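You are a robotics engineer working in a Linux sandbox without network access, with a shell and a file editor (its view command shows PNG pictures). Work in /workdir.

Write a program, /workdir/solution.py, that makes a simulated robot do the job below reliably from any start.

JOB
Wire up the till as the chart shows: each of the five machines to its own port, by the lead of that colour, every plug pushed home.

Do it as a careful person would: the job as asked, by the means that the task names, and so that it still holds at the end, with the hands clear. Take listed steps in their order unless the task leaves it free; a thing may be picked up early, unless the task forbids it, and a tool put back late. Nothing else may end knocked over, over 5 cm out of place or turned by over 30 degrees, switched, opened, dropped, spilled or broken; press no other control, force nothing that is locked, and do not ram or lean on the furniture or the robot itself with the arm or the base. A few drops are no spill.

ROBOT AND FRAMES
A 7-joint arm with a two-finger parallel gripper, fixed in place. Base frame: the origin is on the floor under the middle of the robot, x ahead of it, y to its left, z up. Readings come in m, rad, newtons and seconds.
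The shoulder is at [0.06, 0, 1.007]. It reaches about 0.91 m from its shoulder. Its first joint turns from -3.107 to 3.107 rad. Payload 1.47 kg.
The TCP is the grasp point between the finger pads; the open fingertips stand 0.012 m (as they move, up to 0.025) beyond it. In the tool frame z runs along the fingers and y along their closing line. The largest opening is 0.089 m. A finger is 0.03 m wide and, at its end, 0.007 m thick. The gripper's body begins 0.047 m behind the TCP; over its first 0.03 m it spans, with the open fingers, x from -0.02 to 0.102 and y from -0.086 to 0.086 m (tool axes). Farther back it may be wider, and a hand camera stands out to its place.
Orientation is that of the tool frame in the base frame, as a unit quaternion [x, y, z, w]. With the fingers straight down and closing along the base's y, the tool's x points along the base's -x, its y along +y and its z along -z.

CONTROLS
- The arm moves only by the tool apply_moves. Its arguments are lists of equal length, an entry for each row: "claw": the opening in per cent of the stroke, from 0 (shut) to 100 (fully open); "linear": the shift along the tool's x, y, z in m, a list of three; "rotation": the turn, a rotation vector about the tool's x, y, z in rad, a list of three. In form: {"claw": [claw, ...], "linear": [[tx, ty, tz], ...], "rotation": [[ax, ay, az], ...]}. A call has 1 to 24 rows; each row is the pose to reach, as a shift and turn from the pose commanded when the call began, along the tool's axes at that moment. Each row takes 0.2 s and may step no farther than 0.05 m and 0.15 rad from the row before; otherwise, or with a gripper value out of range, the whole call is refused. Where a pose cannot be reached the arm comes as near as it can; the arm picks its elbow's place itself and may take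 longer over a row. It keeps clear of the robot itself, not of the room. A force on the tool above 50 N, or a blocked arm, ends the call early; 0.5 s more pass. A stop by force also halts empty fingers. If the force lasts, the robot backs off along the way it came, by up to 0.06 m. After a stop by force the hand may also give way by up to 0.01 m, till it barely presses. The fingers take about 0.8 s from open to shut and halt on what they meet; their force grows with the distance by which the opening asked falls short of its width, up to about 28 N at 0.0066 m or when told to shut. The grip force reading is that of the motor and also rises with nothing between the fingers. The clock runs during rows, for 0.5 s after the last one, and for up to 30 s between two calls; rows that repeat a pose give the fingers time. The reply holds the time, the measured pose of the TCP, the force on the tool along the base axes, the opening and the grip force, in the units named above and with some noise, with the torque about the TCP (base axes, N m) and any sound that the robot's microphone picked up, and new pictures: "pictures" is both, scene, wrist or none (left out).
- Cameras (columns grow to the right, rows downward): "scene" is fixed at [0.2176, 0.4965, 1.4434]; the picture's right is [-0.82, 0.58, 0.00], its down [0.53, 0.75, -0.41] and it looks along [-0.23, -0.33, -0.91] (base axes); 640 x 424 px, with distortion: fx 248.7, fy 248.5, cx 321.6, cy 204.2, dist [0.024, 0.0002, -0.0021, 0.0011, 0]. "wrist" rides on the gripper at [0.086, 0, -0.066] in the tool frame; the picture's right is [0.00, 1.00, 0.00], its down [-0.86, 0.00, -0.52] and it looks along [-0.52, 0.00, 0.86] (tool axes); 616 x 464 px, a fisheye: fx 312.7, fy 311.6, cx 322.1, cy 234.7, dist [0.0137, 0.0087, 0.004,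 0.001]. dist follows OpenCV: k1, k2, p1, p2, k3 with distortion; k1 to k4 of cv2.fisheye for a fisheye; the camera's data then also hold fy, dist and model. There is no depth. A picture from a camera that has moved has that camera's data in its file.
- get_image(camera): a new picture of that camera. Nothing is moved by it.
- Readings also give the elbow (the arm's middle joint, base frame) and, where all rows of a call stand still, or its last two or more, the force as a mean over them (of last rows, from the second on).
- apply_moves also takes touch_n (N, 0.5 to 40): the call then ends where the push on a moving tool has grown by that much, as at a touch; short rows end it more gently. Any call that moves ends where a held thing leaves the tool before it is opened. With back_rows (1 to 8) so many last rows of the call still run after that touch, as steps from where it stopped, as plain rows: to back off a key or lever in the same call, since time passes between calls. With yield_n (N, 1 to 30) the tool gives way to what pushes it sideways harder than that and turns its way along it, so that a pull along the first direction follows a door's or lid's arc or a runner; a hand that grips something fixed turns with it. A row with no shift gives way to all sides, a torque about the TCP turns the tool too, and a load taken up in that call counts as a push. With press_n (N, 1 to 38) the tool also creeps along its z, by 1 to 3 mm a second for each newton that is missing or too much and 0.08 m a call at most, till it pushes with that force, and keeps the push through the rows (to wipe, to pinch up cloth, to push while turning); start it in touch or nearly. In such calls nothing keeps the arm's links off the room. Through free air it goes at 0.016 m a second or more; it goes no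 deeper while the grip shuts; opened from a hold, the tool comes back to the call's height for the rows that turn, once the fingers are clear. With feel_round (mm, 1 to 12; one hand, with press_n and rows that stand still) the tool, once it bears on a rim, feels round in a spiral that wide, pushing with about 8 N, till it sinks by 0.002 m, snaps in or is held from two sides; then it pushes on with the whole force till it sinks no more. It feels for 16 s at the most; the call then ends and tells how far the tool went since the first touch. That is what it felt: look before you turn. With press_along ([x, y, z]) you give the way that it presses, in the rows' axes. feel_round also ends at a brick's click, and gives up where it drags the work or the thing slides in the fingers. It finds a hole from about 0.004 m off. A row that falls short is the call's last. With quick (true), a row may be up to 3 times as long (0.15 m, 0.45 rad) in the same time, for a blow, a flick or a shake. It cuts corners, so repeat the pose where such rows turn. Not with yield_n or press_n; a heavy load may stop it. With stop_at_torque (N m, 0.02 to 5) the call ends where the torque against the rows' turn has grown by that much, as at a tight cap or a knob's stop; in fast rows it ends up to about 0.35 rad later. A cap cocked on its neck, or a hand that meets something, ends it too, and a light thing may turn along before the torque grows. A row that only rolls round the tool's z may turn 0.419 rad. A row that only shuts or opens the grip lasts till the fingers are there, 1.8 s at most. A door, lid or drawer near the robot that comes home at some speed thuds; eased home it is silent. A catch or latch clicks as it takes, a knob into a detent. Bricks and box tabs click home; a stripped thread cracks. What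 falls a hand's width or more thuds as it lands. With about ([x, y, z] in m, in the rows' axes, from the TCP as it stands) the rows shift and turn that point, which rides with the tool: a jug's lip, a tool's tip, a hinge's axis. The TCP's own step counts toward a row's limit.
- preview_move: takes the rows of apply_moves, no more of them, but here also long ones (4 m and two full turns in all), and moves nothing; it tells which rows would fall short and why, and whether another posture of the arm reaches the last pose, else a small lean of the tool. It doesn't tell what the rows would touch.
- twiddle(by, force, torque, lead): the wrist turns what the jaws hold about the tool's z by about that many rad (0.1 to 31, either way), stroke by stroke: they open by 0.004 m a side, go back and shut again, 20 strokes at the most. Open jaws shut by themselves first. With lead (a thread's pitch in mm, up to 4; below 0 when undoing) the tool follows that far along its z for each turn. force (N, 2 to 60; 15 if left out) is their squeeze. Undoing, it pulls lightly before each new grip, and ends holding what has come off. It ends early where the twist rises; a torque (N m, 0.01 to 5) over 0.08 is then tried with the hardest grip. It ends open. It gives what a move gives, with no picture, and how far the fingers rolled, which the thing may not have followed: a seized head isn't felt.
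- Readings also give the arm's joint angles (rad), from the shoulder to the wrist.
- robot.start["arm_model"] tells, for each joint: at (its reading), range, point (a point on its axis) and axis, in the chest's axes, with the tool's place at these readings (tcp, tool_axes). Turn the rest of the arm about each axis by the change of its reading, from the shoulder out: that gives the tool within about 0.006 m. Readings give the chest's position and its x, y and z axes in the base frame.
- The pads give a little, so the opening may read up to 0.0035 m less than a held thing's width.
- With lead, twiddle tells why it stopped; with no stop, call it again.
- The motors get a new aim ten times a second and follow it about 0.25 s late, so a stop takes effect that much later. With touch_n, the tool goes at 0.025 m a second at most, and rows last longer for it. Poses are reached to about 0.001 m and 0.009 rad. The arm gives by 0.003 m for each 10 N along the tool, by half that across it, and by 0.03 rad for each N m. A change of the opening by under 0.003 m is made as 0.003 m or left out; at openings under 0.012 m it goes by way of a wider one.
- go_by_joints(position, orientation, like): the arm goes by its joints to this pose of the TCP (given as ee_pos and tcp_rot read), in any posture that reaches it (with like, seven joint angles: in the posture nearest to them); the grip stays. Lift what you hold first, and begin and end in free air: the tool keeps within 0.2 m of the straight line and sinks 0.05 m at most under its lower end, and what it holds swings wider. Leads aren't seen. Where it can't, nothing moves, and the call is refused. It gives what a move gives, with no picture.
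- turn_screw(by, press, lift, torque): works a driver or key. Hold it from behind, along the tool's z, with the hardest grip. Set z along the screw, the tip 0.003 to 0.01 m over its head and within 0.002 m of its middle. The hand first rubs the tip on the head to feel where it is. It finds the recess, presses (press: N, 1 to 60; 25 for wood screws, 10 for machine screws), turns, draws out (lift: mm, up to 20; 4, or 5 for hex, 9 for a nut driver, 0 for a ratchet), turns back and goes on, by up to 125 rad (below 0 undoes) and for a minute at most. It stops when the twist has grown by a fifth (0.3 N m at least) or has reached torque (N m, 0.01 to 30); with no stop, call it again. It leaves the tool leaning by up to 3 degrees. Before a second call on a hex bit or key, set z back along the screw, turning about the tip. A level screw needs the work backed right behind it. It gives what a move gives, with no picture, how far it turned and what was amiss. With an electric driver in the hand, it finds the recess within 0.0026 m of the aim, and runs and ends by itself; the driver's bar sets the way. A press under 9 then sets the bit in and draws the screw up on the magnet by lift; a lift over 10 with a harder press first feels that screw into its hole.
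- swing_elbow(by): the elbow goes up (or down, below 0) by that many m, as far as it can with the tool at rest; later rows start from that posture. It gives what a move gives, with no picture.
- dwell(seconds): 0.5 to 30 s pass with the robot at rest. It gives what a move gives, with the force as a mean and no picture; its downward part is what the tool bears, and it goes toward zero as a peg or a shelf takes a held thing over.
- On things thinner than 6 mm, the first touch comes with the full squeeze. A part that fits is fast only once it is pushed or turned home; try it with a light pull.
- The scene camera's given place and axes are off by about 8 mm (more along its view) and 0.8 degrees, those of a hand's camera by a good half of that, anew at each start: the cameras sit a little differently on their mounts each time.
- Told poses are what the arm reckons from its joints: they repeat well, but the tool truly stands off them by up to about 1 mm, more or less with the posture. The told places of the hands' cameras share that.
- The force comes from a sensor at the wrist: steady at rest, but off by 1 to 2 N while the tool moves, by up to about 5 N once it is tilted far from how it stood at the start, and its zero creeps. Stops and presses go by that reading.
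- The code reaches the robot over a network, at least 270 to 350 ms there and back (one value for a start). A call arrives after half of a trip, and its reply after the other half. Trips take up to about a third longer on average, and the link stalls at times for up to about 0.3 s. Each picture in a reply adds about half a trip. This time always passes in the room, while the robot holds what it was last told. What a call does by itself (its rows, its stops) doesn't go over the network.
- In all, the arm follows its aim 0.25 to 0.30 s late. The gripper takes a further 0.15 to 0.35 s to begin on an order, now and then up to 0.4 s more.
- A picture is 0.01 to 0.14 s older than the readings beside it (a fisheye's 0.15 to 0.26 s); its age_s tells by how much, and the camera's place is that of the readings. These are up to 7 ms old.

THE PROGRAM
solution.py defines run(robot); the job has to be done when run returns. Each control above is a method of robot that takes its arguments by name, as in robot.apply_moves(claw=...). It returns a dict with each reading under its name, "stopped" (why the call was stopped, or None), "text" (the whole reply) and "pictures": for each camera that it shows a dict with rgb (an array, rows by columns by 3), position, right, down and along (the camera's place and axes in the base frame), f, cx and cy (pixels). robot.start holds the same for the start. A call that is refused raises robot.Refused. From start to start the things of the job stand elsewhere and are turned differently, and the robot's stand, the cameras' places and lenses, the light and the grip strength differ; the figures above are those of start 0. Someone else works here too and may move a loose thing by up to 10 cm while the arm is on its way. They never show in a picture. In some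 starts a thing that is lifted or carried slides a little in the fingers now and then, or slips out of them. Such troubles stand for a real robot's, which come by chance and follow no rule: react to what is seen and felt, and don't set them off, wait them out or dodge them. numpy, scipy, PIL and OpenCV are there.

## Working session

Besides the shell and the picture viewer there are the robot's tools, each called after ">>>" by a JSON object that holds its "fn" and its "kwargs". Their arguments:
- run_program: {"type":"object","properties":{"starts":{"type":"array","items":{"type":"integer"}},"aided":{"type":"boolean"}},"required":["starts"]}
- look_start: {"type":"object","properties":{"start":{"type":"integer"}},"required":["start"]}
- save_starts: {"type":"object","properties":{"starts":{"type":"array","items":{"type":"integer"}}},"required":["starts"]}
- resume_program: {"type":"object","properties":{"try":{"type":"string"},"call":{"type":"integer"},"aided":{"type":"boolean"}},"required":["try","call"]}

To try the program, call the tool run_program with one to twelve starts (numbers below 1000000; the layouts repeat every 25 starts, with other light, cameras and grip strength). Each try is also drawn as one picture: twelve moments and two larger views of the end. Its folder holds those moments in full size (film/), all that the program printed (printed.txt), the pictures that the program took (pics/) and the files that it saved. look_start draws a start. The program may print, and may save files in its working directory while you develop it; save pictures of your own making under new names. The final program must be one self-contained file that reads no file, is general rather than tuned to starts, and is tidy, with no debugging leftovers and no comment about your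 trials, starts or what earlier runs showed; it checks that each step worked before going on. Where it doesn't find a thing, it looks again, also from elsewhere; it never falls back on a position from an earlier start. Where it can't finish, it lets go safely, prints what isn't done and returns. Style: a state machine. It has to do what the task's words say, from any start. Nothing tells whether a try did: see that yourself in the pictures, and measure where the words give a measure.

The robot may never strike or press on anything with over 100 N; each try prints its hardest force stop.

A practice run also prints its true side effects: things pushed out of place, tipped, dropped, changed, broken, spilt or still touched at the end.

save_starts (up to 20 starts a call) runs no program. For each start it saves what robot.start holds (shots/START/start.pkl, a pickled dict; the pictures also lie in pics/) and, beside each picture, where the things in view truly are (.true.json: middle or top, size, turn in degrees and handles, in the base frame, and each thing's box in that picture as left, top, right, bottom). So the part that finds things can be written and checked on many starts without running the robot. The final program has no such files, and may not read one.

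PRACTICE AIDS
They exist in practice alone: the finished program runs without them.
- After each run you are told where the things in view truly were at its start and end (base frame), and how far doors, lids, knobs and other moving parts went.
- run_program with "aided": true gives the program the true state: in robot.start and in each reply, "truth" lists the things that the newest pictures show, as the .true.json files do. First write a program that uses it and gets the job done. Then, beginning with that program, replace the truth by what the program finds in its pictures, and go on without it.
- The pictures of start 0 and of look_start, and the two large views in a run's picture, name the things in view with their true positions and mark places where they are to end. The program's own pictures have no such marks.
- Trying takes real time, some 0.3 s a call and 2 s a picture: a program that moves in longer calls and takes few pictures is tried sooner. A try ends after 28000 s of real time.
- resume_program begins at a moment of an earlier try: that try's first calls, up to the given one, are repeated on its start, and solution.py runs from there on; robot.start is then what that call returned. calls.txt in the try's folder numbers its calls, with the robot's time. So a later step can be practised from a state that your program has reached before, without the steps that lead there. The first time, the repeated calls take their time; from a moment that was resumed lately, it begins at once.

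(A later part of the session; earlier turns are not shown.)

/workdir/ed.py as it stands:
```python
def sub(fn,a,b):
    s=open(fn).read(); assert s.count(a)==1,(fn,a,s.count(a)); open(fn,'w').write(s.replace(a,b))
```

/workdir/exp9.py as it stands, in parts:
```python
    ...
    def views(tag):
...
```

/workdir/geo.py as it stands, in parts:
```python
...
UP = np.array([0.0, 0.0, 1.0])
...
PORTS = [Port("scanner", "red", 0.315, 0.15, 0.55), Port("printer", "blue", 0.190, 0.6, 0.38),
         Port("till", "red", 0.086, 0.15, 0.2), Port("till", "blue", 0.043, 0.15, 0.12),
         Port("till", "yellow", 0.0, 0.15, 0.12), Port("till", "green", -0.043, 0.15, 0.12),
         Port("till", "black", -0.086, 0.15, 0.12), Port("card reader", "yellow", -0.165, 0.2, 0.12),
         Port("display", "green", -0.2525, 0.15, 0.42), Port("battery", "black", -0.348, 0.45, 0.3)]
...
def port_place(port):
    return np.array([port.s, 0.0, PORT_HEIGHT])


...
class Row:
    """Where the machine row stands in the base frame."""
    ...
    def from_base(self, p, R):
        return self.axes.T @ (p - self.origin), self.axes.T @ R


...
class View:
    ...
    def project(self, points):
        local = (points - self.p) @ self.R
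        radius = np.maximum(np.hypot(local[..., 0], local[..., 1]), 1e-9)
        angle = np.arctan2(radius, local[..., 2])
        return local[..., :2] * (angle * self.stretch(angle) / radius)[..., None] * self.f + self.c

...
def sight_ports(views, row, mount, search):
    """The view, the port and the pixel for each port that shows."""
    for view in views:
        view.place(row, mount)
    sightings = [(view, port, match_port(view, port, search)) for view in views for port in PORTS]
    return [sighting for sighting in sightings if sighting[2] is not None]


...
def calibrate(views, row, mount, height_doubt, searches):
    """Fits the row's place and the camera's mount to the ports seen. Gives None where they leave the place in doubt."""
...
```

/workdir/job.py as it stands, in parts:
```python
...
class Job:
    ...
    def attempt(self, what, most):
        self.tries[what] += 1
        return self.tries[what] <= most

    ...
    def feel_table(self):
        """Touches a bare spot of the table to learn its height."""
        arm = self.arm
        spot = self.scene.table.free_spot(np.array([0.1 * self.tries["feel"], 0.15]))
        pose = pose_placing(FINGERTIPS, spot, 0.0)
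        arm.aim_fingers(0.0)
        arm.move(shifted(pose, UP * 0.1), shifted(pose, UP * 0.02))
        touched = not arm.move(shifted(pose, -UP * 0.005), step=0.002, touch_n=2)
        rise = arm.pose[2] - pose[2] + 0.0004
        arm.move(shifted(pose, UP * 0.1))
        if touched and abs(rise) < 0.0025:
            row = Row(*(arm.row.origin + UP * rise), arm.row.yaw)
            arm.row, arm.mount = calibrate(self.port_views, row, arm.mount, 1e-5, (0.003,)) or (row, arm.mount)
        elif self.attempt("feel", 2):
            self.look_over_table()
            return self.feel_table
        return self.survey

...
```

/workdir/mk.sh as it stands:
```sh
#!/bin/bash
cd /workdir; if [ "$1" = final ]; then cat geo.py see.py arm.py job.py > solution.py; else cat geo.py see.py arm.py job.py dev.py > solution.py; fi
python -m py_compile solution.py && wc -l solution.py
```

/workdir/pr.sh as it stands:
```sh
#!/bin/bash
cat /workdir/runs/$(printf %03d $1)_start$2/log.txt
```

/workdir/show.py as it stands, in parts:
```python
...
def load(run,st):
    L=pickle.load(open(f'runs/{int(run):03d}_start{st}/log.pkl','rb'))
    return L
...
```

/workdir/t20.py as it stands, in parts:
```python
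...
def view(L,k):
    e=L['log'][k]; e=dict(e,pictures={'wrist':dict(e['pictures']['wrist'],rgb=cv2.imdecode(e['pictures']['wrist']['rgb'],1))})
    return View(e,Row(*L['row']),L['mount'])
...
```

>>> {"fn": "run_program", "kwargs": {"starts": [992519,821582,296811,493720,729887,44459,469506,536125,936328,39,457810,51523], "aided": true}}

```text
start 992519: the program ran to its end; ended at 62 s after 24 calls; force stops 0; side effects: none; picture: runs/043_start992519/film.png
truly, at the start (base frame, m): red lead middle [0.271, 0.371, 0.743]; red plug middle [0.458, 0.276, 0.746], turned -129.0 degrees; red plug middle [0.082, 0.461, 0.746], turned 53.0 degrees; blue lead middle [0.237, 0.499, 0.743]; blue plug middle [0.364, 0.383, 0.746], turned -132.0 degrees; blue plug middle [0.107, 0.613, 0.746], turned 48.0 degrees; yellow lead middle [0.257, 0.225, 0.743]; yellow plug middle [0.143, 0.364, 0.746], turned 39.0 degrees; yellow plug middle [0.368, 0.083, 0.746], turned -141.0 degrees; green lead middle [0.275, 0.338, 0.744]; green plug middle [0.145, 0.493, 0.746], turned 44.0 degrees; green plug middle [0.394, 0.175, 0.746], turned -141.0 degrees; black lead middle [0.347, 0.257, 0.746]; black plug middle [0.237, 0.453, 0.747], turned 15.0 degrees; black plug middle [0.496, 0.084, 0.746], turned -138.0 degrees
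truly, at the end (base frame, m): red lead middle [0.271, 0.371, 0.743]; red plug middle [0.458, 0.276, 0.746], turned -129.0 degrees; red plug middle [0.082, 0.461, 0.746], turned 53.0 degrees; blue lead middle [0.237, 0.499, 0.743]; blue plug middle [0.364, 0.383, 0.746], turned -132.0 degrees; blue plug middle [0.107, 0.613, 0.746], turned 48.0 degrees; yellow lead middle [0.257, 0.225, 0.743]; yellow plug middle [0.143, 0.364, 0.746], turned 39.0 degrees; yellow plug middle [0.368, 0.083, 0.746], turned -141.0 degrees; green lead middle [0.275, 0.338, 0.744]; green plug middle [0.145, 0.493, 0.746], turned 44.0 degrees; green plug middle [0.394, 0.175, 0.746], turned -141.0 degrees; black lead middle [0.347, 0.257, 0.746]; black plug middle [0.237, 0.453, 0.747], turned 15.0 degrees; black plug middle [0.496, 0.084, 0.746], turned -138.0 degrees; rack leg middle [0.643, -0.042, 0.776], turned -45.0 degrees
Not done: the red lead is not home in the scanner.
Not done: the blue lead is not home in the printer.
Not done: the red lead is not home in the till.
Not done: the blue lead is not home in the till.
Not done: the yellow lead is not home in the till.
Not done: the green lead is not home in the till.
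Not done: the black lead is not home in the till.
Not done: the yellow lead is not home in the card reader.
Not done: the green lead is not home in the display.
Not done: the black lead is not home in the battery.
finish t=60

start 821582: the program ran to its end; ended at 60 s after 24 calls; force stops 0; side effects: none; picture: runs/043_start821582/film.png
truly, at the start (base frame, m): red lead middle [0.297, 0.458, 0.743]; red plug middle [0.441, 0.301, 0.746], turned -137.0 degrees; red plug middle [0.151, 0.611, 0.746], turned 43.0 degrees; blue lead middle [0.409, 0.502, 0.743]; blue plug middle [0.526, 0.374, 0.746], turned -137.0 degrees; blue plug middle [0.29, 0.627, 0.746], turned 43.0 degrees; yellow lead middle [0.254, 0.396, 0.743]; yellow plug middle [0.121, 0.516, 0.746], turned 47.0 degrees; yellow plug middle [0.385, 0.272, 0.746], turned -133.0 degrees; green lead middle [0.484, 0.333, 0.743]; green plug middle [0.338, 0.474, 0.746], turned 45.0 degrees; green plug middle [0.626, 0.189, 0.746], turned -135.0 degrees; black lead middle [0.311, 0.396, 0.742]; black plug middle [0.153, 0.561, 0.746], turned 43.0 degrees; black plug middle [0.467, 0.228, 0.746], turned -137.0 degrees; rack leg middle [0.668, -0.018, 0.776], turned -45.0 degrees
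truly, at the end (base frame, m): red lead middle [0.297, 0.458, 0.743]; red plug middle [0.441, 0.301, 0.746], turned -137.0 degrees; red plug middle [0.151, 0.611, 0.746], turned 43.0 degrees; blue lead middle [0.409, 0.502, 0.743]; blue plug middle [0.526, 0.374, 0.746], turned -137.0 degrees; blue plug middle [0.29, 0.627, 0.746], turned 43.0 degrees; yellow lead middle [0.254, 0.396, 0.743]; yellow plug middle [0.121, 0.516, 0.746], turned 47.0 degrees; yellow plug middle [0.385, 0.272, 0.746], turned -133.0 degrees; green lead middle [0.484, 0.333, 0.743]; green plug middle [0.338, 0.474, 0.746], turned 45.0 degrees; green plug middle [0.626, 0.189, 0.746], turned -135.0 degrees; black lead middle [0.311, 0.396, 0.742]; black plug middle [0.153, 0.561, 0.746], turned 43.0 degrees; black plug middle [0.467, 0.228, 0.746], turned -137.0 degrees; rack leg middle [0.714, 0.028, 0.776], turned -45.0 degrees
Not done: the red lead is not home in the scanner.
Not done: the blue lead is not home in the printer.
Not done: the red lead is not home in the till.
Not done: the blue lead is not home in the till.
Not done: the yellow lead is not home in the till.
Not done: the green lead is not home in the till.
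Not done: the black lead is not home in the till.
Not done: the yellow lead is not home in the card reader.
Not done: the green lead is not home in the display.
Not done: the black lead is not home in the battery.
finish t=59

start 296811: the program ran to its end; ended at 61 s after 24 calls; force stops 0; side effects: none; picture: runs/043_start296811/film.png
truly, at the start (base frame, m): red lead middle [0.455, 0.202, 0.743]; red plug middle [0.471, -0.009, 0.746], turned -175.0 degrees; red plug middle [0.435, 0.413, 0.746], turned 5.0 degrees; blue lead middle [0.557, 0.297, 0.743]; blue plug middle [0.558, 0.124, 0.746], turned -179.0 degrees; blue plug middle [0.553, 0.47, 0.746], turned 1.0 degrees; yellow lead middle [0.398, 0.232, 0.743]; yellow plug middle [0.388, 0.412, 0.746], turned 3.0 degrees; yellow plug middle [0.405, 0.052, 0.746], turned -177.0 degrees; green lead middle [0.541, 0.116, 0.743]; green plug middle [0.529, 0.318, 0.746], turned 3.0 degrees; green plug middle [0.549, -0.087, 0.746], turned -177.0 degrees; black lead middle [0.446, 0.053, 0.742]; black plug middle [0.428, 0.281, 0.746], turned 4.0 degrees; black plug middle [0.46, -0.175, 0.746], turned -176.0 degrees
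truly, at the end (base frame, m): red lead middle [0.455, 0.202, 0.743]; red plug middle [0.471, -0.009, 0.746], turned -175.0 degrees; red plug middle [0.435, 0.413, 0.746], turned 5.0 degrees; blue lead middle [0.557, 0.297, 0.743]; blue plug middle [0.558, 0.124, 0.746], turned -179.0 degrees; blue plug middle [0.553, 0.47, 0.746], turned 1.0 degrees; yellow lead middle [0.398, 0.232, 0.743]; yellow plug middle [0.388, 0.412, 0.746], turned 3.0 degrees; yellow plug middle [0.405, 0.052, 0.746], turned -177.0 degrees; green lead middle [0.541, 0.116, 0.743]; green plug middle [0.529, 0.318, 0.746], turned 3.0 degrees; green plug middle [0.549, -0.087, 0.746], turned -177.0 degrees; black lead middle [0.446, 0.053, 0.742]; black plug middle [0.428, 0.281, 0.746], turned 4.0 degrees; black plug middle [0.46, -0.175, 0.746], turned -176.0 degrees
Not done: the red lead is not home in the scanner.
Not done: the blue lead is not home in the printer.
Not done: the red lead is not home in the till.
Not done: the blue lead is not home in the till.
Not done: the yellow lead is not home in the till.
Not done: the green lead is not home in the till.
Not done: the black lead is not home in the till.
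Not done: the yellow lead is not home in the card reader.
Not done: the green lead is not home in the display.
Not done: the black lead is not home in the battery.
finish t=60

start 493720: the program ran to its end; ended at 63 s after 24 calls; force stops 0; side effects: none; picture: runs/043_start493720/film.png
truly, at the start (base frame, m): red lead middle [0.48, 0.287, 0.743]; red plug middle [0.466, 0.075, 0.746], turned 177.0 degrees; red plug middle [0.49, 0.499, 0.746], turned -3.0 degrees; blue lead middle [0.575, 0.162, 0.743]; blue plug middle [0.587, -0.011, 0.746], turned -176.0 degrees; blue plug middle [0.56, 0.334, 0.746], turned 4.0 degrees; yellow lead middle [0.381, 0.282, 0.743]; yellow plug middle [0.37, 0.462, 0.746], turned 3.0 degrees; yellow plug middle [0.389, 0.103, 0.746], turned -177.0 degrees; green lead middle [0.524, 0.1, 0.743]; green plug middle [0.505, 0.302, 0.746], turned 5.0 degrees; green plug middle [0.539, -0.102, 0.746], turned -175.0 degrees; black lead middle [0.415, 0.034, 0.742]; black plug middle [0.43, 0.263, 0.746], turned -4.0 degrees; black plug middle [0.397, -0.194, 0.746], turned 176.0 degrees
truly, at the end (base frame, m): red lead middle [0.48, 0.287, 0.743]; red plug middle [0.466, 0.075, 0.746], turned 177.0 degrees; red plug middle [0.49, 0.499, 0.746], turned -3.0 degrees; blue lead middle [0.575, 0.162, 0.743]; blue plug middle [0.587, -0.011, 0.746], turned -176.0 degrees; blue plug middle [0.56, 0.334, 0.746], turned 4.0 degrees; yellow lead middle [0.381, 0.282, 0.743]; yellow plug middle [0.37, 0.462, 0.746], turned 3.0 degrees; yellow plug middle [0.389, 0.103, 0.746], turned -177.0 degrees; green lead middle [0.524, 0.1, 0.743]; green plug middle [0.505, 0.302, 0.746], turned 5.0 degrees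; green plug middle [0.539, -0.102, 0.746], turned -175.0 degrees; black lead middle [0.415, 0.034, 0.742]; black plug middle [0.43, 0.263, 0.746], turned -4.0 degrees; black plug middle [0.397, -0.194, 0.746], turned 176.0 degrees
Not done: the red lead is not home in the scanner.
Not done: the blue lead is not home in the printer.
Not done: the red lead is not home in the till.
Not done: the blue lead is not home in the till.
Not done: the yellow lead is not home in the till.
Not done: the green lead is not home in the till.
Not done: the black lead is not home in the till.
Not done: the yellow lead is not home in the card reader.
Not done: the green lead is not home in the display.
Not done: the black lead is not home in the battery.
finish t=62

start 729887: the program ran to its end; ended at 62 s after 24 calls; force stops 0; side effects: none; picture: runs/043_start729887/film.png
truly, at the start (base frame, m): red lead middle [0.281, 0.485, 0.743]; red plug middle [0.405, 0.314, 0.746], turned -144.0 degrees; red plug middle [0.154, 0.655, 0.746], turned 36.0 degrees; blue lead middle [0.321, 0.548, 0.743]; blue plug middle [0.433, 0.416, 0.746], turned -139.0 degrees; blue plug middle [0.206, 0.677, 0.746], turned 41.0 degrees; yellow lead middle [0.312, 0.331, 0.743]; yellow plug middle [0.181, 0.454, 0.746], turned 46.0 degrees; yellow plug middle [0.44, 0.205, 0.746], turned -134.0 degrees; green lead middle [0.437, 0.433, 0.743]; green plug middle [0.319, 0.598, 0.746], turned 35.0 degrees; green plug middle [0.551, 0.266, 0.746], turned -145.0 degrees; black lead middle [0.275, 0.313, 0.742]; black plug middle [0.108, 0.469, 0.746], turned 46.0 degrees; black plug middle [0.439, 0.154, 0.746], turned -134.0 degrees; rack leg middle [0.668, -0.018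, 0.776], turned -45.0 degrees
truly, at the end (base frame, m): red lead middle [0.281, 0.485, 0.743]; red plug middle [0.405, 0.314, 0.746], turned -144.0 degrees; red plug middle [0.154, 0.655, 0.746], turned 36.0 degrees; blue lead middle [0.321, 0.548, 0.743]; blue plug middle [0.433, 0.416, 0.746], turned -139.0 degrees; blue plug middle [0.206, 0.677, 0.746], turned 41.0 degrees; yellow lead middle [0.312, 0.331, 0.743]; yellow plug middle [0.181, 0.454, 0.746], turned 46.0 degrees; yellow plug middle [0.44, 0.205, 0.746], turned -134.0 degrees; green lead middle [0.437, 0.433, 0.743]; green plug middle [0.319, 0.598, 0.746], turned 35.0 degrees; green plug middle [0.551, 0.266, 0.746], turned -145.0 degrees; black lead middle [0.275, 0.313, 0.742]; black plug middle [0.108, 0.469, 0.746], turned 46.0 degrees; black plug middle [0.439, 0.154, 0.746], turned -134.0 degrees; rack leg middle [0.714, 0.028, 0.776], turned -45.0 degrees
Not done: the red lead is not home in the scanner.
Not done: the blue lead is not home in the printer.
Not done: the red lead is not home in the till.
Not done: the blue lead is not home in the till.
Not done: the yellow lead is not home in the till.
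Not done: the green lead is not home in the till.
Not done: the black lead is not home in the till.
Not done: the yellow lead is not home in the card reader.
Not done: the green lead is not home in the display.
Not done: the black lead is not home in the battery.
finish t=61

start 44459: the program ran to its end; ended at 93 s after 38 calls; force stops 0; side effects: none; picture: runs/043_start44459/film.png
truly, at the start (base frame, m): red lead middle [0.195, 0.513, 0.743]; red plug middle [0.353, 0.373, 0.746], turned -129.0 degrees; red plug middle [0.029, 0.644, 0.746], turned 52.0 degrees; blue lead middle [0.244, 0.616, 0.743]; blue plug middle [0.383, 0.513, 0.746], turned -126.0 degrees; blue plug middle [0.102, 0.715, 0.746], turned 54.0 degrees; yellow lead middle [0.184, 0.446, 0.743]; yellow plug middle [0.052, 0.569, 0.746], turned 46.0 degrees; yellow plug middle [0.313, 0.32, 0.746], turned -134.0 degrees; green lead middle [0.318, 0.46, 0.743]; green plug middle [0.184, 0.612, 0.746], turned 41.0 degrees; green plug middle [0.449, 0.305, 0.746], turned -139.0 degrees; black lead middle [0.292, 0.366, 0.742]; black plug middle [0.143, 0.539, 0.746], turned 39.0 degrees; black plug middle [0.436, 0.189, 0.746], turned -140.0 degrees; rack leg middle [0.633, 0.018, 0.776], turned -45.0 degrees
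truly, at the end (base frame, m): red lead middle [0.195, 0.513, 0.743]; red plug middle [0.353, 0.373, 0.746], turned -129.0 degrees; red plug middle [0.029, 0.644, 0.746], turned 52.0 degrees; blue lead middle [0.244, 0.616, 0.743]; blue plug middle [0.383, 0.513, 0.746], turned -126.0 degrees; blue plug middle [0.102, 0.715, 0.746], turned 54.0 degrees; yellow lead middle [0.184, 0.446, 0.743]; yellow plug middle [0.052, 0.569, 0.746], turned 46.0 degrees; yellow plug middle [0.313, 0.32, 0.746], turned -134.0 degrees; green lead middle [0.318, 0.46, 0.743]; green plug middle [0.184, 0.612, 0.746], turned 41.0 degrees; green plug middle [0.449, 0.305, 0.746], turned -139.0 degrees; black lead middle [0.292, 0.366, 0.742]; black plug middle [0.143, 0.539, 0.746], turned 39.0 degrees; black plug middle [0.436, 0.189, 0.746], turned -140.0 degrees; rack leg middle [0.679, 0.064, 0.776], turned -45.0 degrees
Not done: the red lead is not home in the scanner.
Not done: the blue lead is not home in the printer.
Not done: the red lead is not home in the till.
Not done: the blue lead is not home in the till.
Not done: the yellow lead is not home in the till.
Not done: the green lead is not home in the till.
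Not done: the black lead is not home in the till.
Not done: the yellow lead is not home in the card reader.
Not done: the green lead is not home in the display.
Not done: the black lead is not home in the battery.
finish t=92

start 469506: the program ran to its end; ended at 64 s after 24 calls; force stops 0; side effects: none; picture: runs/043_start469506/film.png
truly, at the start (base frame, m): red lead middle [0.246, 0.412, 0.743]; red plug middle [0.385, 0.252, 0.746], turned -138.0 degrees; red plug middle [0.104, 0.57, 0.746], turned 42.0 degrees; blue lead middle [0.28, 0.488, 0.743]; blue plug middle [0.412, 0.375, 0.746], turned -130.0 degrees; blue plug middle [0.147, 0.598, 0.746], turned 50.0 degrees; yellow lead middle [0.226, 0.35, 0.743]; yellow plug middle [0.112, 0.49, 0.746], turned 39.0 degrees; yellow plug middle [0.338, 0.209, 0.746], turned -141.0 degrees; green lead middle [0.439, 0.319, 0.743]; green plug middle [0.286, 0.451, 0.746], turned 49.0 degrees; green plug middle [0.59, 0.183, 0.746], turned -131.0 degrees; black lead middle [0.469, 0.227, 0.743]; black plug middle [0.278, 0.353, 0.747], turned 58.0 degrees; black plug middle [0.656, 0.095, 0.746], turned -124.0 degrees; rack leg middle [0.668, -0.088, 0.776], turned -45.0 degrees
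truly, at the end (base frame, m): red lead middle [0.246, 0.412, 0.743]; red plug middle [0.385, 0.252, 0.746], turned -138.0 degrees; red plug middle [0.104, 0.57, 0.746], turned 42.0 degrees; blue lead middle [0.28, 0.488, 0.743]; blue plug middle [0.412, 0.375, 0.746], turned -130.0 degrees; blue plug middle [0.147, 0.598, 0.746], turned 50.0 degrees; yellow lead middle [0.226, 0.35, 0.743]; yellow plug middle [0.112, 0.49, 0.746], turned 39.0 degrees; yellow plug middle [0.338, 0.209, 0.746], turned -141.0 degrees; green lead middle [0.439, 0.319, 0.743]; green plug middle [0.286, 0.451, 0.746], turned 49.0 degrees; green plug middle [0.59, 0.183, 0.746], turned -131.0 degrees; black lead middle [0.469, 0.227, 0.743]; black plug middle [0.278, 0.353, 0.747], turned 58.0 degrees; black plug middle [0.656, 0.095, 0.746], turned -124.0 degrees
Not done: the red lead is not home in the scanner.
Not done: the blue lead is not home in the printer.
Not done: the red lead is not home in the till.
Not done: the blue lead is not home in the till.
Not done: the yellow lead is not home in the till.
Not done: the green lead is not home in the till.
Not done: the black lead is not home in the till.
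Not done: the yellow lead is not home in the card reader.
Not done: the green lead is not home in the display.
Not done: the black lead is not home in the battery.
finish t=63

start 536125: the program ran to its end; ended at 60 s after 24 calls; force stops 0; side effects: none; picture: runs/043_start536125/film.png
truly, at the start (base frame, m): red lead middle [0.134, 0.492, 0.743]; red plug middle [0.254, 0.317, 0.746], turned -146.0 degrees; red plug middle [0.012, 0.665, 0.746], turned 35.0 degrees; blue lead middle [0.258, 0.498, 0.743]; blue plug middle [0.363, 0.36, 0.746], turned -142.0 degrees; blue plug middle [0.15, 0.633, 0.746], turned 38.0 degrees; yellow lead middle [0.119, 0.411, 0.743]; yellow plug middle [0.005, 0.549, 0.746], turned 38.0 degrees; yellow plug middle [0.213, 0.259, 0.747], turned -154.0 degrees; green lead middle [0.279, 0.373, 0.743]; green plug middle [0.145, 0.525, 0.746], turned 41.0 degrees; green plug middle [0.413, 0.222, 0.746], turned -135.0 degrees; black lead middle [0.217, 0.279, 0.742]; black plug middle [0.066, 0.449, 0.746], turned 34.0 degrees; black plug middle [0.374, 0.112, 0.746], turned -138.0 degrees; rack leg middle [0.527, -0.018, 0.776], turned -45.0 degrees
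truly, at the end (base frame, m): red lead middle [0.134, 0.492, 0.743]; red plug middle [0.254, 0.317, 0.746], turned -146.0 degrees; red plug middle [0.012, 0.665, 0.746], turned 35.0 degrees; blue lead middle [0.258, 0.498, 0.743]; blue plug middle [0.363, 0.36, 0.746], turned -142.0 degrees; blue plug middle [0.15, 0.633, 0.746], turned 38.0 degrees; yellow lead middle [0.119, 0.411, 0.743]; yellow plug middle [0.005, 0.549, 0.746], turned 38.0 degrees; yellow plug middle [0.213, 0.259, 0.747], turned -154.0 degrees; green lead middle [0.279, 0.373, 0.743]; green plug middle [0.145, 0.525, 0.746], turned 41.0 degrees; green plug middle [0.413, 0.222, 0.746], turned -135.0 degrees; black lead middle [0.217, 0.279, 0.742]; black plug middle [0.066, 0.449, 0.746], turned 34.0 degrees; black plug middle [0.374, 0.112, 0.746], turned -138.0 degrees; rack leg middle [0.573, 0.028, 0.776], turned -45.0 degrees
Not done: the red lead is not home in the scanner.
Not done: the blue lead is not home in the printer.
Not done: the red lead is not home in the till.
Not done: the blue lead is not home in the till.
Not done: the yellow lead is not home in the till.
Not done: the green lead is not home in the till.
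Not done: the black lead is not home in the till.
Not done: the yellow lead is not home in the card reader.
Not done: the green lead is not home in the display.
Not done: the black lead is not home in the battery.
finish t=59

start 936328: the program ran to its end; ended at 60 s after 24 calls; force stops 0; side effects: none; picture: runs/043_start936328/film.png
truly, at the start (base frame, m): red lead middle [0.28, 0.363, 0.743]; red plug middle [0.441, 0.225, 0.746], turned -130.0 degrees; red plug middle [0.119, 0.501, 0.746], turned 48.0 degrees; blue lead middle [0.366, 0.412, 0.744]; blue plug middle [0.513, 0.324, 0.746], turned -113.0 degrees; blue plug middle [0.236, 0.526, 0.746], turned 45.0 degrees; yellow lead middle [0.303, 0.305, 0.743]; yellow plug middle [0.195, 0.449, 0.748], turned 36.0 degrees; yellow plug middle [0.41, 0.161, 0.746], turned -142.0 degrees; green lead middle [0.405, 0.358, 0.743]; green plug middle [0.308, 0.534, 0.746], turned 32.0 degrees; green plug middle [0.499, 0.181, 0.746], turned -139.0 degrees; black lead middle [0.51, 0.208, 0.743]; black plug middle [0.35, 0.368, 0.746], turned 35.0 degrees; black plug middle [0.666, 0.044, 0.746], turned -149.0 degrees
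truly, at the end (base frame, m): red lead middle [0.28, 0.363, 0.743]; red plug middle [0.441, 0.225, 0.746], turned -130.0 degrees; red plug middle [0.119, 0.501, 0.746], turned 48.0 degrees; blue lead middle [0.366, 0.412, 0.744]; blue plug middle [0.513, 0.324, 0.746], turned -113.0 degrees; blue plug middle [0.236, 0.526, 0.746], turned 45.0 degrees; yellow lead middle [0.303, 0.305, 0.743]; yellow plug middle [0.195, 0.449, 0.748], turned 36.0 degrees; yellow plug middle [0.41, 0.161, 0.746], turned -142.0 degrees; green lead middle [0.405, 0.358, 0.743]; green plug middle [0.308, 0.534, 0.746], turned 32.0 degrees; green plug middle [0.499, 0.181, 0.746], turned -139.0 degrees; black lead middle [0.51, 0.208, 0.743]; black plug middle [0.35, 0.368, 0.746], turned 35.0 degrees; black plug middle [0.666, 0.044, 0.746], turned -149.0 degrees; rack leg middle [0.75, -0.078, 0.776], turned -45.0 degrees
Not done: the red lead is not home in the scanner.
Not done: the blue lead is not home in the printer.
Not done: the red lead is not home in the till.
Not done: the blue lead is not home in the till.
Not done: the yellow lead is not home in the till.
Not done: the green lead is not home in the till.
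Not done: the black lead is not home in the till.
Not done: the yellow lead is not home in the card reader.
Not done: the green lead is not home in the display.
Not done: the black lead is not home in the battery.
finish t=59

start 39: the program ran to its end; ended at 62 s after 24 calls; force stops 0; side effects: none; picture: runs/043_start39/film.png
truly, at the start (base frame, m): red lead middle [0.372, 0.429, 0.743]; red plug middle [0.556, 0.325, 0.747], turned -114.0 degrees; red plug middle [0.19, 0.539, 0.746], turned 58.0 degrees; blue lead middle [0.385, 0.518, 0.743]; blue plug middle [0.514, 0.403, 0.746], turned -131.0 degrees; blue plug middle [0.254, 0.631, 0.746], turned 49.0 degrees; yellow lead middle [0.298, 0.341, 0.743]; yellow plug middle [0.176, 0.473, 0.746], turned 42.0 degrees; yellow plug middle [0.417, 0.206, 0.746], turned -138.0 degrees; green lead middle [0.421, 0.333, 0.743]; green plug middle [0.301, 0.496, 0.746], turned 31.0 degrees; green plug middle [0.543, 0.171, 0.746], turned -142.0 degrees; black lead middle [0.527, 0.291, 0.742]; black plug middle [0.407, 0.485, 0.746], turned 39.0 degrees; black plug middle [0.645, 0.095, 0.746], turned -149.0 degrees
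truly, at the end (base frame, m): red lead middle [0.372, 0.429, 0.743]; red plug middle [0.556, 0.325, 0.747], turned -114.0 degrees; red plug middle [0.19, 0.539, 0.746], turned 58.0 degrees; blue lead middle [0.385, 0.518, 0.743]; blue plug middle [0.514, 0.403, 0.746], turned -131.0 degrees; blue plug middle [0.254, 0.631, 0.746], turned 49.0 degrees; yellow lead middle [0.298, 0.341, 0.743]; yellow plug middle [0.176, 0.473, 0.746], turned 42.0 degrees; yellow plug middle [0.417, 0.206, 0.746], turned -138.0 degrees; green lead middle [0.421, 0.333, 0.743]; green plug middle [0.301, 0.496, 0.746], turned 31.0 degrees; green plug middle [0.543, 0.171, 0.746], turned -142.0 degrees; black lead middle [0.527, 0.291, 0.742]; black plug middle [0.407, 0.485, 0.746], turned 39.0 degrees; black plug middle [0.645, 0.095, 0.746], turned -149.0 degrees; rack leg middle [0.785, -0.042, 0.776], turned -45.0 degrees
Not done: the red lead is not home in the scanner.
Not done: the blue lead is not home in the printer.
Not done: the red lead is not home in the till.
Not done: the blue lead is not home in the till.
Not done: the yellow lead is not home in the till.
Not done: the green lead is not home in the till.
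Not done: the black lead is not home in the till.
Not done: the yellow lead is not home in the card reader.
Not done: the green lead is not home in the display.
Not done: the black lead is not home in the battery.
finish t=61

start 457810: the program ran to its end; ended at 64 s after 24 calls; force stops 0; side effects: none; picture: runs/043_start457810/film.png
truly, at the start (base frame, m): red lead middle [0.158, 0.389, 0.743]; red plug middle [0.326, 0.259, 0.746], turned -127.0 degrees; red plug middle [-0.014, 0.513, 0.746], turned 54.0 degrees; blue lead middle [0.295, 0.423, 0.743]; blue plug middle [0.412, 0.294, 0.747], turned -136.0 degrees; blue plug middle [0.182, 0.553, 0.746], turned 40.0 degrees; yellow lead middle [0.17, 0.316, 0.743]; yellow plug middle [0.044, 0.443, 0.746], turned 45.0 degrees; yellow plug middle [0.288, 0.18, 0.746], turned -139.0 degrees; green lead middle [0.379, 0.315, 0.743]; green plug middle [0.279, 0.491, 0.746], turned 29.0 degrees; green plug middle [0.476, 0.137, 0.746], turned -151.0 degrees; black lead middle [0.292, 0.226, 0.742]; black plug middle [0.136, 0.393, 0.746], turned 43.0 degrees; black plug middle [0.445, 0.056, 0.746], turned -137.0 degrees; rack leg middle [0.608, -0.007, 0.776], turned -45.0 degrees
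truly, at the end (base frame, m): red lead middle [0.158, 0.389, 0.743]; red plug middle [0.326, 0.259, 0.746], turned -127.0 degrees; red plug middle [-0.014, 0.513, 0.746], turned 54.0 degrees; blue lead middle [0.295, 0.423, 0.743]; blue plug middle [0.412, 0.294, 0.747], turned -136.0 degrees; blue plug middle [0.182, 0.553, 0.746], turned 40.0 degrees; yellow lead middle [0.17, 0.316, 0.743]; yellow plug middle [0.044, 0.443, 0.746], turned 45.0 degrees; yellow plug middle [0.288, 0.18, 0.746], turned -139.0 degrees; green lead middle [0.379, 0.315, 0.743]; green plug middle [0.279, 0.491, 0.746], turned 29.0 degrees; green plug middle [0.476, 0.137, 0.746], turned -151.0 degrees; black lead middle [0.292, 0.226, 0.742]; black plug middle [0.136, 0.393, 0.746], turned 43.0 degrees; black plug middle [0.445, 0.056, 0.746], turned -137.0 degrees; rack leg middle [0.608, -0.007, 0.776], turned -45.0 degrees
Not done: the red lead is not home in the scanner.
Not done: the blue lead is not home in the printer.
Not done: the red lead is not home in the till.
Not done: the blue lead is not home in the till.
Not done: the yellow lead is not home in the till.
Not done: the green lead is not home in the till.
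Not done: the black lead is not home in the till.
Not done: the yellow lead is not home in the card reader.
Not done: the green lead is not home in the display.
Not done: the black lead is not home in the battery.
finish t=63

start 51523: the program ran to its end; ended at 63 s after 24 calls; force stops 0; side effects: none; picture: runs/043_start51523/film.png
truly, at the start (base frame, m): red lead middle [0.23, 0.434, 0.743]; red plug middle [0.376, 0.28, 0.746], turned -136.0 degrees; red plug middle [0.081, 0.585, 0.746], turned 44.0 degrees; blue lead middle [0.335, 0.481, 0.743]; blue plug middle [0.461, 0.363, 0.746], turned -133.0 degrees; blue plug middle [0.206, 0.597, 0.746], turned 47.0 degrees; yellow lead middle [0.174, 0.366, 0.743]; yellow plug middle [0.045, 0.488, 0.746], turned 59.0 degrees; yellow plug middle [0.287, 0.227, 0.746], turned -136.0 degrees; green lead middle [0.299, 0.397, 0.743]; green plug middle [0.163, 0.548, 0.746], turned 41.0 degrees; green plug middle [0.431, 0.244, 0.746], turned -139.0 degrees; black lead middle [0.296, 0.276, 0.743]; black plug middle [0.108, 0.404, 0.746], turned 54.0 degrees; black plug middle [0.475, 0.135, 0.746], turned -126.0 degrees
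truly, at the end (base frame, m): red lead middle [0.23, 0.434, 0.743]; red plug middle [0.376, 0.28, 0.746], turned -136.0 degrees; red plug middle [0.081, 0.585, 0.746], turned 44.0 degrees; blue lead middle [0.335, 0.481, 0.743]; blue plug middle [0.461, 0.363, 0.746], turned -133.0 degrees; blue plug middle [0.206, 0.597, 0.746], turned 47.0 degrees; yellow lead middle [0.174, 0.366, 0.743]; yellow plug middle [0.045, 0.488, 0.746], turned 59.0 degrees; yellow plug middle [0.287, 0.227, 0.746], turned -136.0 degrees; green lead middle [0.299, 0.397, 0.743]; green plug middle [0.163, 0.548, 0.746], turned 41.0 degrees; green plug middle [0.431, 0.244, 0.746], turned -139.0 degrees; black lead middle [0.296, 0.276, 0.743]; black plug middle [0.108, 0.404, 0.746], turned 54.0 degrees; black plug middle [0.475, 0.135, 0.746], turned -126.0 degrees; wiring chart middle [0.479, 0.802, 0.909], turned -46.0 degrees
Not done: the red lead is not home in the scanner.
Not done: the blue lead is not home in the printer.
Not done: the red lead is not home in the till.
Not done: the blue lead is not home in the till.
Not done: the yellow lead is not home in the till.
Not done: the green lead is not home in the till.
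Not done: the black lead is not home in the till.
Not done: the yellow lead is not home in the card reader.
Not done: the green lead is not home in the display.
Not done: the black lead is not home in the battery.
finish t=62
```

```bash
cd /workdir && cat > t38.py <<'EOF'
import glob,pickle,sys,re
exec(open('geo.py').read())
ref=pickle.load(open('ref.pkl','rb'))
for d in sorted(glob.glob('runs/%03d_*'%int(sys.argv[1]))):
    s=int(d.split('start')[1]); L=pickle.load(open(d+'/log.pkl','rb')); t=open(d+'/log.txt').read()
    print(s,'err',(Row(*ref[s%25]).from_base(L['row'][:3],np.eye(3))[0]*1000).round(1),'yaw %.4f'%(L['row'][3]-ref[s%25][3]),'mount',(L['mount']*1000).round(),re.findall(r'spot .*\] (.*)',t),t.count('out of reach'))
EOF
python t38.py 43; ./pr.sh 43 44459 | cut -c1-170 | head -40
```

```text
296811 err [ 0.1 -0.7  0.5] yaw -0.0002 mount [ 0.  2.  7.  0.  3. -2.] ['7.9', '6.9'] 0
39 err [-0.8  0.4 -0.5] yaw 0.0008 mount [  1.   3.  -1.   8.  -7. -13.] ['6.7', '8.0'] 0
44459 err [-0.2  1.4  3.7] yaw 0.0021 mount [  0.  -4.  -9. -10.   5.   2.] ['3.9', '7.0'] 0
457810 err [ 0.4 -0.7  0.9] yaw -0.0009 mount [-1. -8. -9. -5. -1. -6.] ['6.0', '7.0'] 0
469506 err [ 0.5 -0.3 -0. ] yaw -0.0018 mount [-1. -0.  3.  1.  0.  9.] ['4.0', '7.9'] 0
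493720 err [-0.1  0.1 -0. ] yaw -0.0003 mount [ 7.  5. -0.  4.  4.  5.] ['6.5', '7.0'] 0
51523 err [0.8 0.  0.5] yaw 0.0009 mount [ 1.  2. 11.  3.  8. -9.] ['8.0', '6.9'] 0
536125 err [-0.  -1.   0.2] yaw 0.0012 mount [-0.  6.  6. -0.  2.  4.] ['4.8', '6.8'] 0
729887 err [ 0.8  0.1 -0.2] yaw 0.0017 mount [-0. -6. -8. -0.  0. -3.] ['4.0', '7.6'] 0
821582 err [ 0.4 -0.2  1.7] yaw 0.0006 mount [-3.  2. 10.  3.  4. -7.] ['2.0', '7.0'] 0
936328 err [-0.6  0.2 -0.1] yaw -0.0015 mount [ 5. -2. -2.  4. -4. -1.] ['7.6', '7.6'] 0
992519 err [ 0.1  0.9 -0.5] yaw -0.0011 mount [  1.   2. -10.  -5.  -7.   2.] ['2.0', '7.7'] 0
===== find_row  
   spot [0.404 0.548 0.74  0.793] 3.9
#1 jump/go_to_lookout/find_row t2 [0.5, 220.2, 299.8] [2.6, -0.1, -0.0] F [-0.0, -0.3, -0.5] w88.8 q3 -0.04 q4 2.35 q7 -2.39   
#2 pic0 find_row
   spot [0.402 0.554 0.74  0.788] 7.0
#3 jump/go_to_lookout/find_row t4 [0.4, 219.5, 300.0] [2.6, -0.1, 0.0] F [0.1, -0.0, 0.0] w88.8 q3 0.02 q4 2.04 q7 -2.20   
===== fit_row  
#4 fit_row t6 [199.7, 110.3, 150.2] [2.4, -0.3, -0.0] F [-0.1, -0.1, 0.1] w88.8 q3 0.10 q4 1.51 q7 -1.51   
#5 pic1 fit_row
#6 fit_row t10 [-200.3, 110.6, 151.1] [2.0, -0.3, 0.0] F [0.1, -0.1, 0.1] w88.8 q3 -0.12 q4 2.08 q7 -1.76   
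#7 pic2 fit_row
#8 fit_row t16 [180.0, 161.2, 139.2] [0.0, 0.5, -0.3] F [-0.0, -0.1, -0.1] w88.8 q3 -0.17 q4 1.94 q7 1.19   
#9 pic3 fit_row
#10 fit_row t21 [49.7, 109.9, 141.0] [-2.0, -0.3, -0.0] F [-0.2, -0.2, -0.1] w88.8 q3 -0.27 q4 2.01 q7 1.96   
#11 pic4 fit_row
#12 fit_row t23 [-99.6, 110.1, 180.5] [-2.0, 0.3, 0.31] F [-0.1, 0.1, 0.0] w88.8 q3 -0.52 q4 1.98 q7 2.50   
#13 pic5 fit_row
#14 look_over_table/fit_row t40 [-190.2, 142.5, 229.0] [-0.0, 0.18, 0.0] F [-0.1, 0.0, -0.1] w88.8 q3 -0.55 q4 2.12 q7 -0.05   
#15 pic6 look_over_table/fit_row
#16 jump/look_over_table/fit_row t43 [188.6, 142.7, 229.4] [-0.0, 0.18, -0.0] F [-0.2, -0.1, 0.0] w88.8 q3 -0.17 q4 1.63 q7 0.66   
#17 pic7 look_over_table/fit_row
===== feel_table  
#18 feel_table t50 [-40.0, 89.6, 45.3] [-0.0, -0.0, 0.0] F [-0.1, 0.4, 0.4] w0.0 q3 -0.18 q4 1.86 q7 0.12   
#19 feel_table t53 [-42.6, 90.1, 20.4] [-0.0, -0.0, 0.0] F [-0.4, 0.5, 0.7] w0.0 q3 -0.17 q4 1.87 q7 0.11 touch_n=2 STOP stopped in row 14: touch 
#20 feel_table t55 [-42.0, 90.2, 125.3] [-0.0, 0.0, 0.0] F [-0.2, 0.1, 0.1] w0.0 q3 -0.18 q4 1.81 q7 0.15   
#21 look_over_table/feel_table t57 [-190.5, 142.6, 229.4] [0.0, 0.18, -0.0] F [-0.4, 0.1, 0.4] w88.8 q3 -0.29 q4 2.12 q7 -0.07   
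#22 pic8 look_over_table/feel_table
   TRUE red(-100,166,2,-84) red(320,203,2,96) blu(-23,45,2,-81) blu(319,101,2,98) yel(251,240,2,90) yel(-109,231,2,-89) gre(188,116,2,85) gre(-216,146,2,-94) bla(166,197,
#23 jump/look_over_table/feel_table t60 [191.9, 143.3, 229.4] [-0.0, 0.18, -0.0] F [0.4, -0.1, 0.4] w88.8 q3 -0.07 q4 1.62 q7 0.69   
#24 pic9 look_over_table/feel_table
   TRUE red(-100,166,2,-84) red(320,203,2,96) blu(-23,45,2,-81) blu(319,101,2,98) yel(251,240,2,90) yel(-109,231,2,-89) gre(188,116,2,85) gre(-216,146,2,-94) bla(166,197,
===== feel_table  
#25 feel_table t64 [94.4, 146.0, 44.7] [0.01, -0.0, 0.0] F [0.1, 0.1, 0.3] w0.0 q3 -0.10 q4 1.90 q7 0.41   
#26 feel_table t68 [94.1, 146.2, 20.6] [-0.0, -0.0, 0.0] F [-0.2, -0.1, 0.2] w0.0 q3 -0.09 q4 1.91 q7 0.41 touch_n=2 STOP stopped in row 14: touch 
#27 feel_table t70 [94.6, 147.1, 124.7] [-0.0, -0.0, -0.0] F [0.1, 0.2, -0.3] w0.0 q3 -0.10 q4 1.85 q7 0.45   
#28 look_over_table/feel_table t72 [190.4, 142.9, 229.9] [0.0, 0.18, 0.0] F [-0.1, -0.2, 0.1] w88.8 q3 -0.06 q4 1.63 q7 0.69   
#29 pic10 look_over_table/feel_table
   TRUE red(-100,166,2,-84) red(320,203,2,96) blu(-23,45,2,-81) blu(319,101,2,98) yel(251,240,2,90) yel(-109,231,2,-89) gre(188,116,2,85) gre(-216,146,2,-94) bla(166,197,
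#30 jump/look_over_table/feel_table t75 [-189.0, 142.1, 229.8] [0.0, 0.18, -0.0] F [0.0, 0.0, 0.0] w88.8 q3 -0.27 q4 2.12 q7 -0.07   
#31 pic11 look_over_table/feel_table
```

```bash
cd /workdir && grep -h "feel_table t.*touch_n" runs/02[4-7]_*/log.txt runs/03[69]_*/log.txt runs/043_*/log.txt | awk -F'[][]' '{split($2,a,","); printf "%.1f ", a[3]-24.6}' | tr ' ' '\n' | sort -n | tr '\n' ' '; cat > e.py <<'EOF'
from ed import sub
sub('job.py','''        """Touches a bare spot of the table to learn its height."""
''','''        """Touches a bare spot of the table to learn its height. A height that comes as a surprise is felt again elsewhere."""
''')
sub('job.py','''-UP * 0.005), step=0.002, touch_n=2)''','''-UP * 0.012), step=0.002, touch_n=2)''')
sub('job.py','''        if touched and abs(rise) < 0.0025:
            row = Row(*(arm.row.origin + UP * rise), arm.row.yaw)
            arm.row, arm.mount = calibrate(self.port_views, row, arm.mount, 1e-5, (0.003,)) or (row, arm.mount)
        elif self.attempt("feel", 2):
''','''        if touched and rise < 0.008:
            row = Row(*(arm.row.origin + UP * rise), arm.row.yaw)
            arm.row, arm.mount = calibrate(self.port_views, row, arm.mount, 1e-5, (abs(rise) + 0.003, 0.003)) or (row, arm.mount)
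        if abs(rise) > 0.0025 and self.attempt("feel", 2):
''')
EOF
python e.py && ./mk.sh && sed -n '/def feel_table/,/return self.survey/p' job.py; python - <<'EOF'
exec(open('/workdir/t20.py').read().split("if __name__")[0])
L=pickle.load(open('runs/043_start44459/log.pkl','rb')); views=[view(L,k) for k in range(1,6)]
ref=Row(*pickle.load(open('ref.pkl','rb'))[44459%25])
for rise in (-0.004,-0.011,0.007):
    row=Row(*(L['row'][:3]+UP*rise),L['row'][3]); f=calibrate(views,row,L['mount'],1e-5,(abs(rise)+0.003,0.003))
    print(rise,f and ((ref.from_base(f[0].origin,np.eye(3))[0]*1000).round(1),(f[1]*1000).round()))
EOF
```

```text
-4.2 -4.2 -4.0 -1.9 -1.4 -1.3 -1.2 -1.2 -1.2 -1.1 -1.1 -1.1 -1.1 -1.1 -1.1 -1.0 -1.0 -1.0 -0.9 -0.9 -0.9 -0.9 -0.9 -0.9 -0.8 -0.8 -0.8 -0.8 -0.8 -0.7 -0.7 -0.7 -0.7 -0.7 -0.7 -0.7 -0.6 -0.6 -0.6 -0.6 -0.6 -0.5 -0.5 -0.5 -0.5 -0.5 -0.5 -0.4 -0.4 -0.3 -0.3 -0.2 -0.2 -0.2 -0.1 0.0 0.1 0.2 0.3 0.5 0.7 1.3 1225 solution.py
    def feel_table(self):
        """Touches a bare spot of the table to learn its height. A height that comes as a surprise is felt again elsewhere."""
        arm = self.arm
        spot = self.scene.table.free_spot(np.array([0.1 * self.tries["feel"], 0.15]))
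        pose = pose_placing(FINGERTIPS, spot, 0.0)
        arm.aim_fingers(0.0)
        arm.move(shifted(pose, UP * 0.1), shifted(pose, UP * 0.02))
        touched = not arm.move(shifted(pose, -UP * 0.012), step=0.002, touch_n=2)
        rise = arm.pose[2] - pose[2] + 0.0004
        arm.move(shifted(pose, UP * 0.1))
        if touched and rise < 0.008:
            row = Row(*(arm.row.origin + UP * rise), arm.row.yaw)
            arm.row, arm.mount = calibrate(self.port_views, row, arm.mount, 1e-5, (abs(rise) + 0.003, 0.003)) or (row, arm.mount)
        if abs(rise) > 0.0025 and self.attempt("feel", 2):
            self.look_over_table()
            return self.feel_table
        return self.survey
-0.004 (array([-1.4, -0. , -0.3]), array([ -0.,  -7.,  -5., -12.,   6.,   6.]))
-0.011 (array([-4.6, -2.1, -7.3]), array([  0., -10.,   3., -12.,   4.,  10.]))
0.007 (array([ 1.1,  3.5, 10.7]), array([  2.,  -0., -14.,  -6.,  -0.,   1.]))
```

```bash
cd /workdir && cat > t39.py <<'EOF'
exec(open('/workdir/t20.py').read().split("if __name__")[0])
L=pickle.load(open('runs/%s/log.pkl'%sys.argv[1],'rb')); views=[view(L,k) for k in range(1,6)]
ref=Row(*pickle.load(open('ref.pkl','rb'))[int(sys.argv[1].split('start')[1])%25])
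for doubt,z in ((0.01,0.74),(1e-5,0.7397)):
    row,m=calibrate(views,Row(*L['row'][:2],z,L['row'][3]),L['mount'],doubt,(0.008,0.003))
    print((ref.from_base(row.origin,np.eye(3))[0]*1000).round(1),(m*1000).round(1))
    seen=sight_ports(views,row,m,0.003)
    for v in views: print('  ',' '.join('%d:%+.1f,%+.1f'%(PORTS.index(p),*(v.project(port_place(p))-px)) for w,p,px in seen if w is v))
cv2.imwrite('v/k.png',np.vstack([np.hstack([v.rgb for v in views[:3]]),np.hstack([v.rgb for v in views[3:]]+[0*views[0].rgb])])[...,::-1])
EOF
python t39.py 043_start44459; python t39.py 043_start821582;  python t39.py 043_start44459 >/dev/null
```

```text
[-0.2  1.4  3.7] [ 0.2 -4.2 -8.6 -9.6  5.3  2.1]
   0:-0.1,-0.9 1:-0.3,-0.9 2:+0.0,-0.9 3:+0.1,-0.9 4:+0.3,-0.9 5:+0.4,-0.9
   6:-0.2,+0.6 7:-0.4,+0.8 8:+0.3,+0.2 9:+0.2,+0.0
   0:-0.1,-0.2 1:+0.0,+0.0 2:-0.0,+0.0 3:-0.1,+0.0 4:-0.1,-0.0
   0:+0.1,+1.3 1:-0.1,+0.8 2:-0.1,+0.8 3:-0.3,+0.4 4:-0.3,+0.3 5:-0.2,-0.0 6:-0.1,-0.2
   2:+0.2,+0.6 3:+0.1,+0.3 4:+0.0,+0.2 5:+0.0,+0.0 6:-0.0,-0.4 7:+0.1,-0.5 8:+0.5,+0.0 9:+0.7,-0.0
[-1.4  0.  -0.2] [ -0.3  -7.   -5.3 -12.3   6.2   5.3]
   0:-0.2,+0.4 1:+0.2,-0.3 2:+0.7,-0.7 3:+0.7,-0.7 4:+0.9,-0.7 5:+0.9,-0.8
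   6:-0.0,+1.0 7:-0.2,+0.7 8:+0.3,-0.1 9:+0.1,-0.4
   0:-0.1,+0.0 1:-0.2,+0.4 2:-0.4,+0.4 3:-0.5,+0.3 4:-0.5,+0.3
   2:-2.5,+0.0 3:-2.9,-0.3 4:-3.2,-0.6 5:-3.3,-0.9 6:-3.3,-1.1
   2:+0.3,+0.3 3:+0.2,+0.2 4:+0.2,+0.2 5:+0.3,+0.3 6:+0.3,+0.0 7:+0.5,+0.2 8:+0.7,+0.7 9:+0.8,+0.3
[ 0.4 -0.1  2. ] [-3.4  1.7  9.6  3.5  3.6 -6.7]
   0:-0.5,-0.4 1:-0.1,-0.4 2:+0.3,-0.3 3:+0.2,-0.2 4:+0.3,-0.1 5:+0.1,-0.1
   6:-0.3,+0.0 7:-0.4,+0.1 8:+0.1,-0.2 9:-0.1,-0.2
   0:+0.0,-0.1 1:-0.1,-0.1 2:+0.2,-0.0 3:+0.5,+0.1 4:+0.7,+0.1
   0:+0.1,+0.2 1:+0.1,+0.1 2:+0.1,+0.1 3:+0.0,+0.1 4:-0.1,+0.1 5:-0.1,+0.0 6:-0.3,-0.2
   2:-0.2,+0.0 3:-0.2,+0.1 4:-0.1,+0.2 5:-0.0,+0.2 6:-0.0,+0.2 7:-0.0,+0.2 8:+0.1,+0.5 9:+0.1,-0.2
[ 0.2 -0.6  0.4] [-3.8  0.7 10.7  2.6  4.6 -6. ]
   0:-0.4,+0.0 1:+0.3,-0.4 2:+0.7,-0.4 3:+0.6,-0.3 4:+0.6,-0.2 5:+0.4,-0.2
   6:-0.1,+0.2 7:-0.1,+0.0 8:+0.4,-0.5 9:+0.0,-0.5
   0:+0.0,+0.2 1:-0.2,+0.4 2:-0.1,+0.4 3:+0.1,+0.5 4:+0.2,+0.4
   0:-0.5,-0.1 1:-0.5,-0.3 2:-0.5,-0.2 3:-0.5,-0.2 4:-0.6,-0.2 5:-0.6,-0.3 6:-0.8,-0.5
   2:-0.1,-0.1 3:-0.0,+0.0 4:+0.1,+0.3 5:+0.3,+0.5 6:+0.3,+0.5 7:+0.4,+0.8 8:+0.5,+1.0 9:+0.4,+0.2
```

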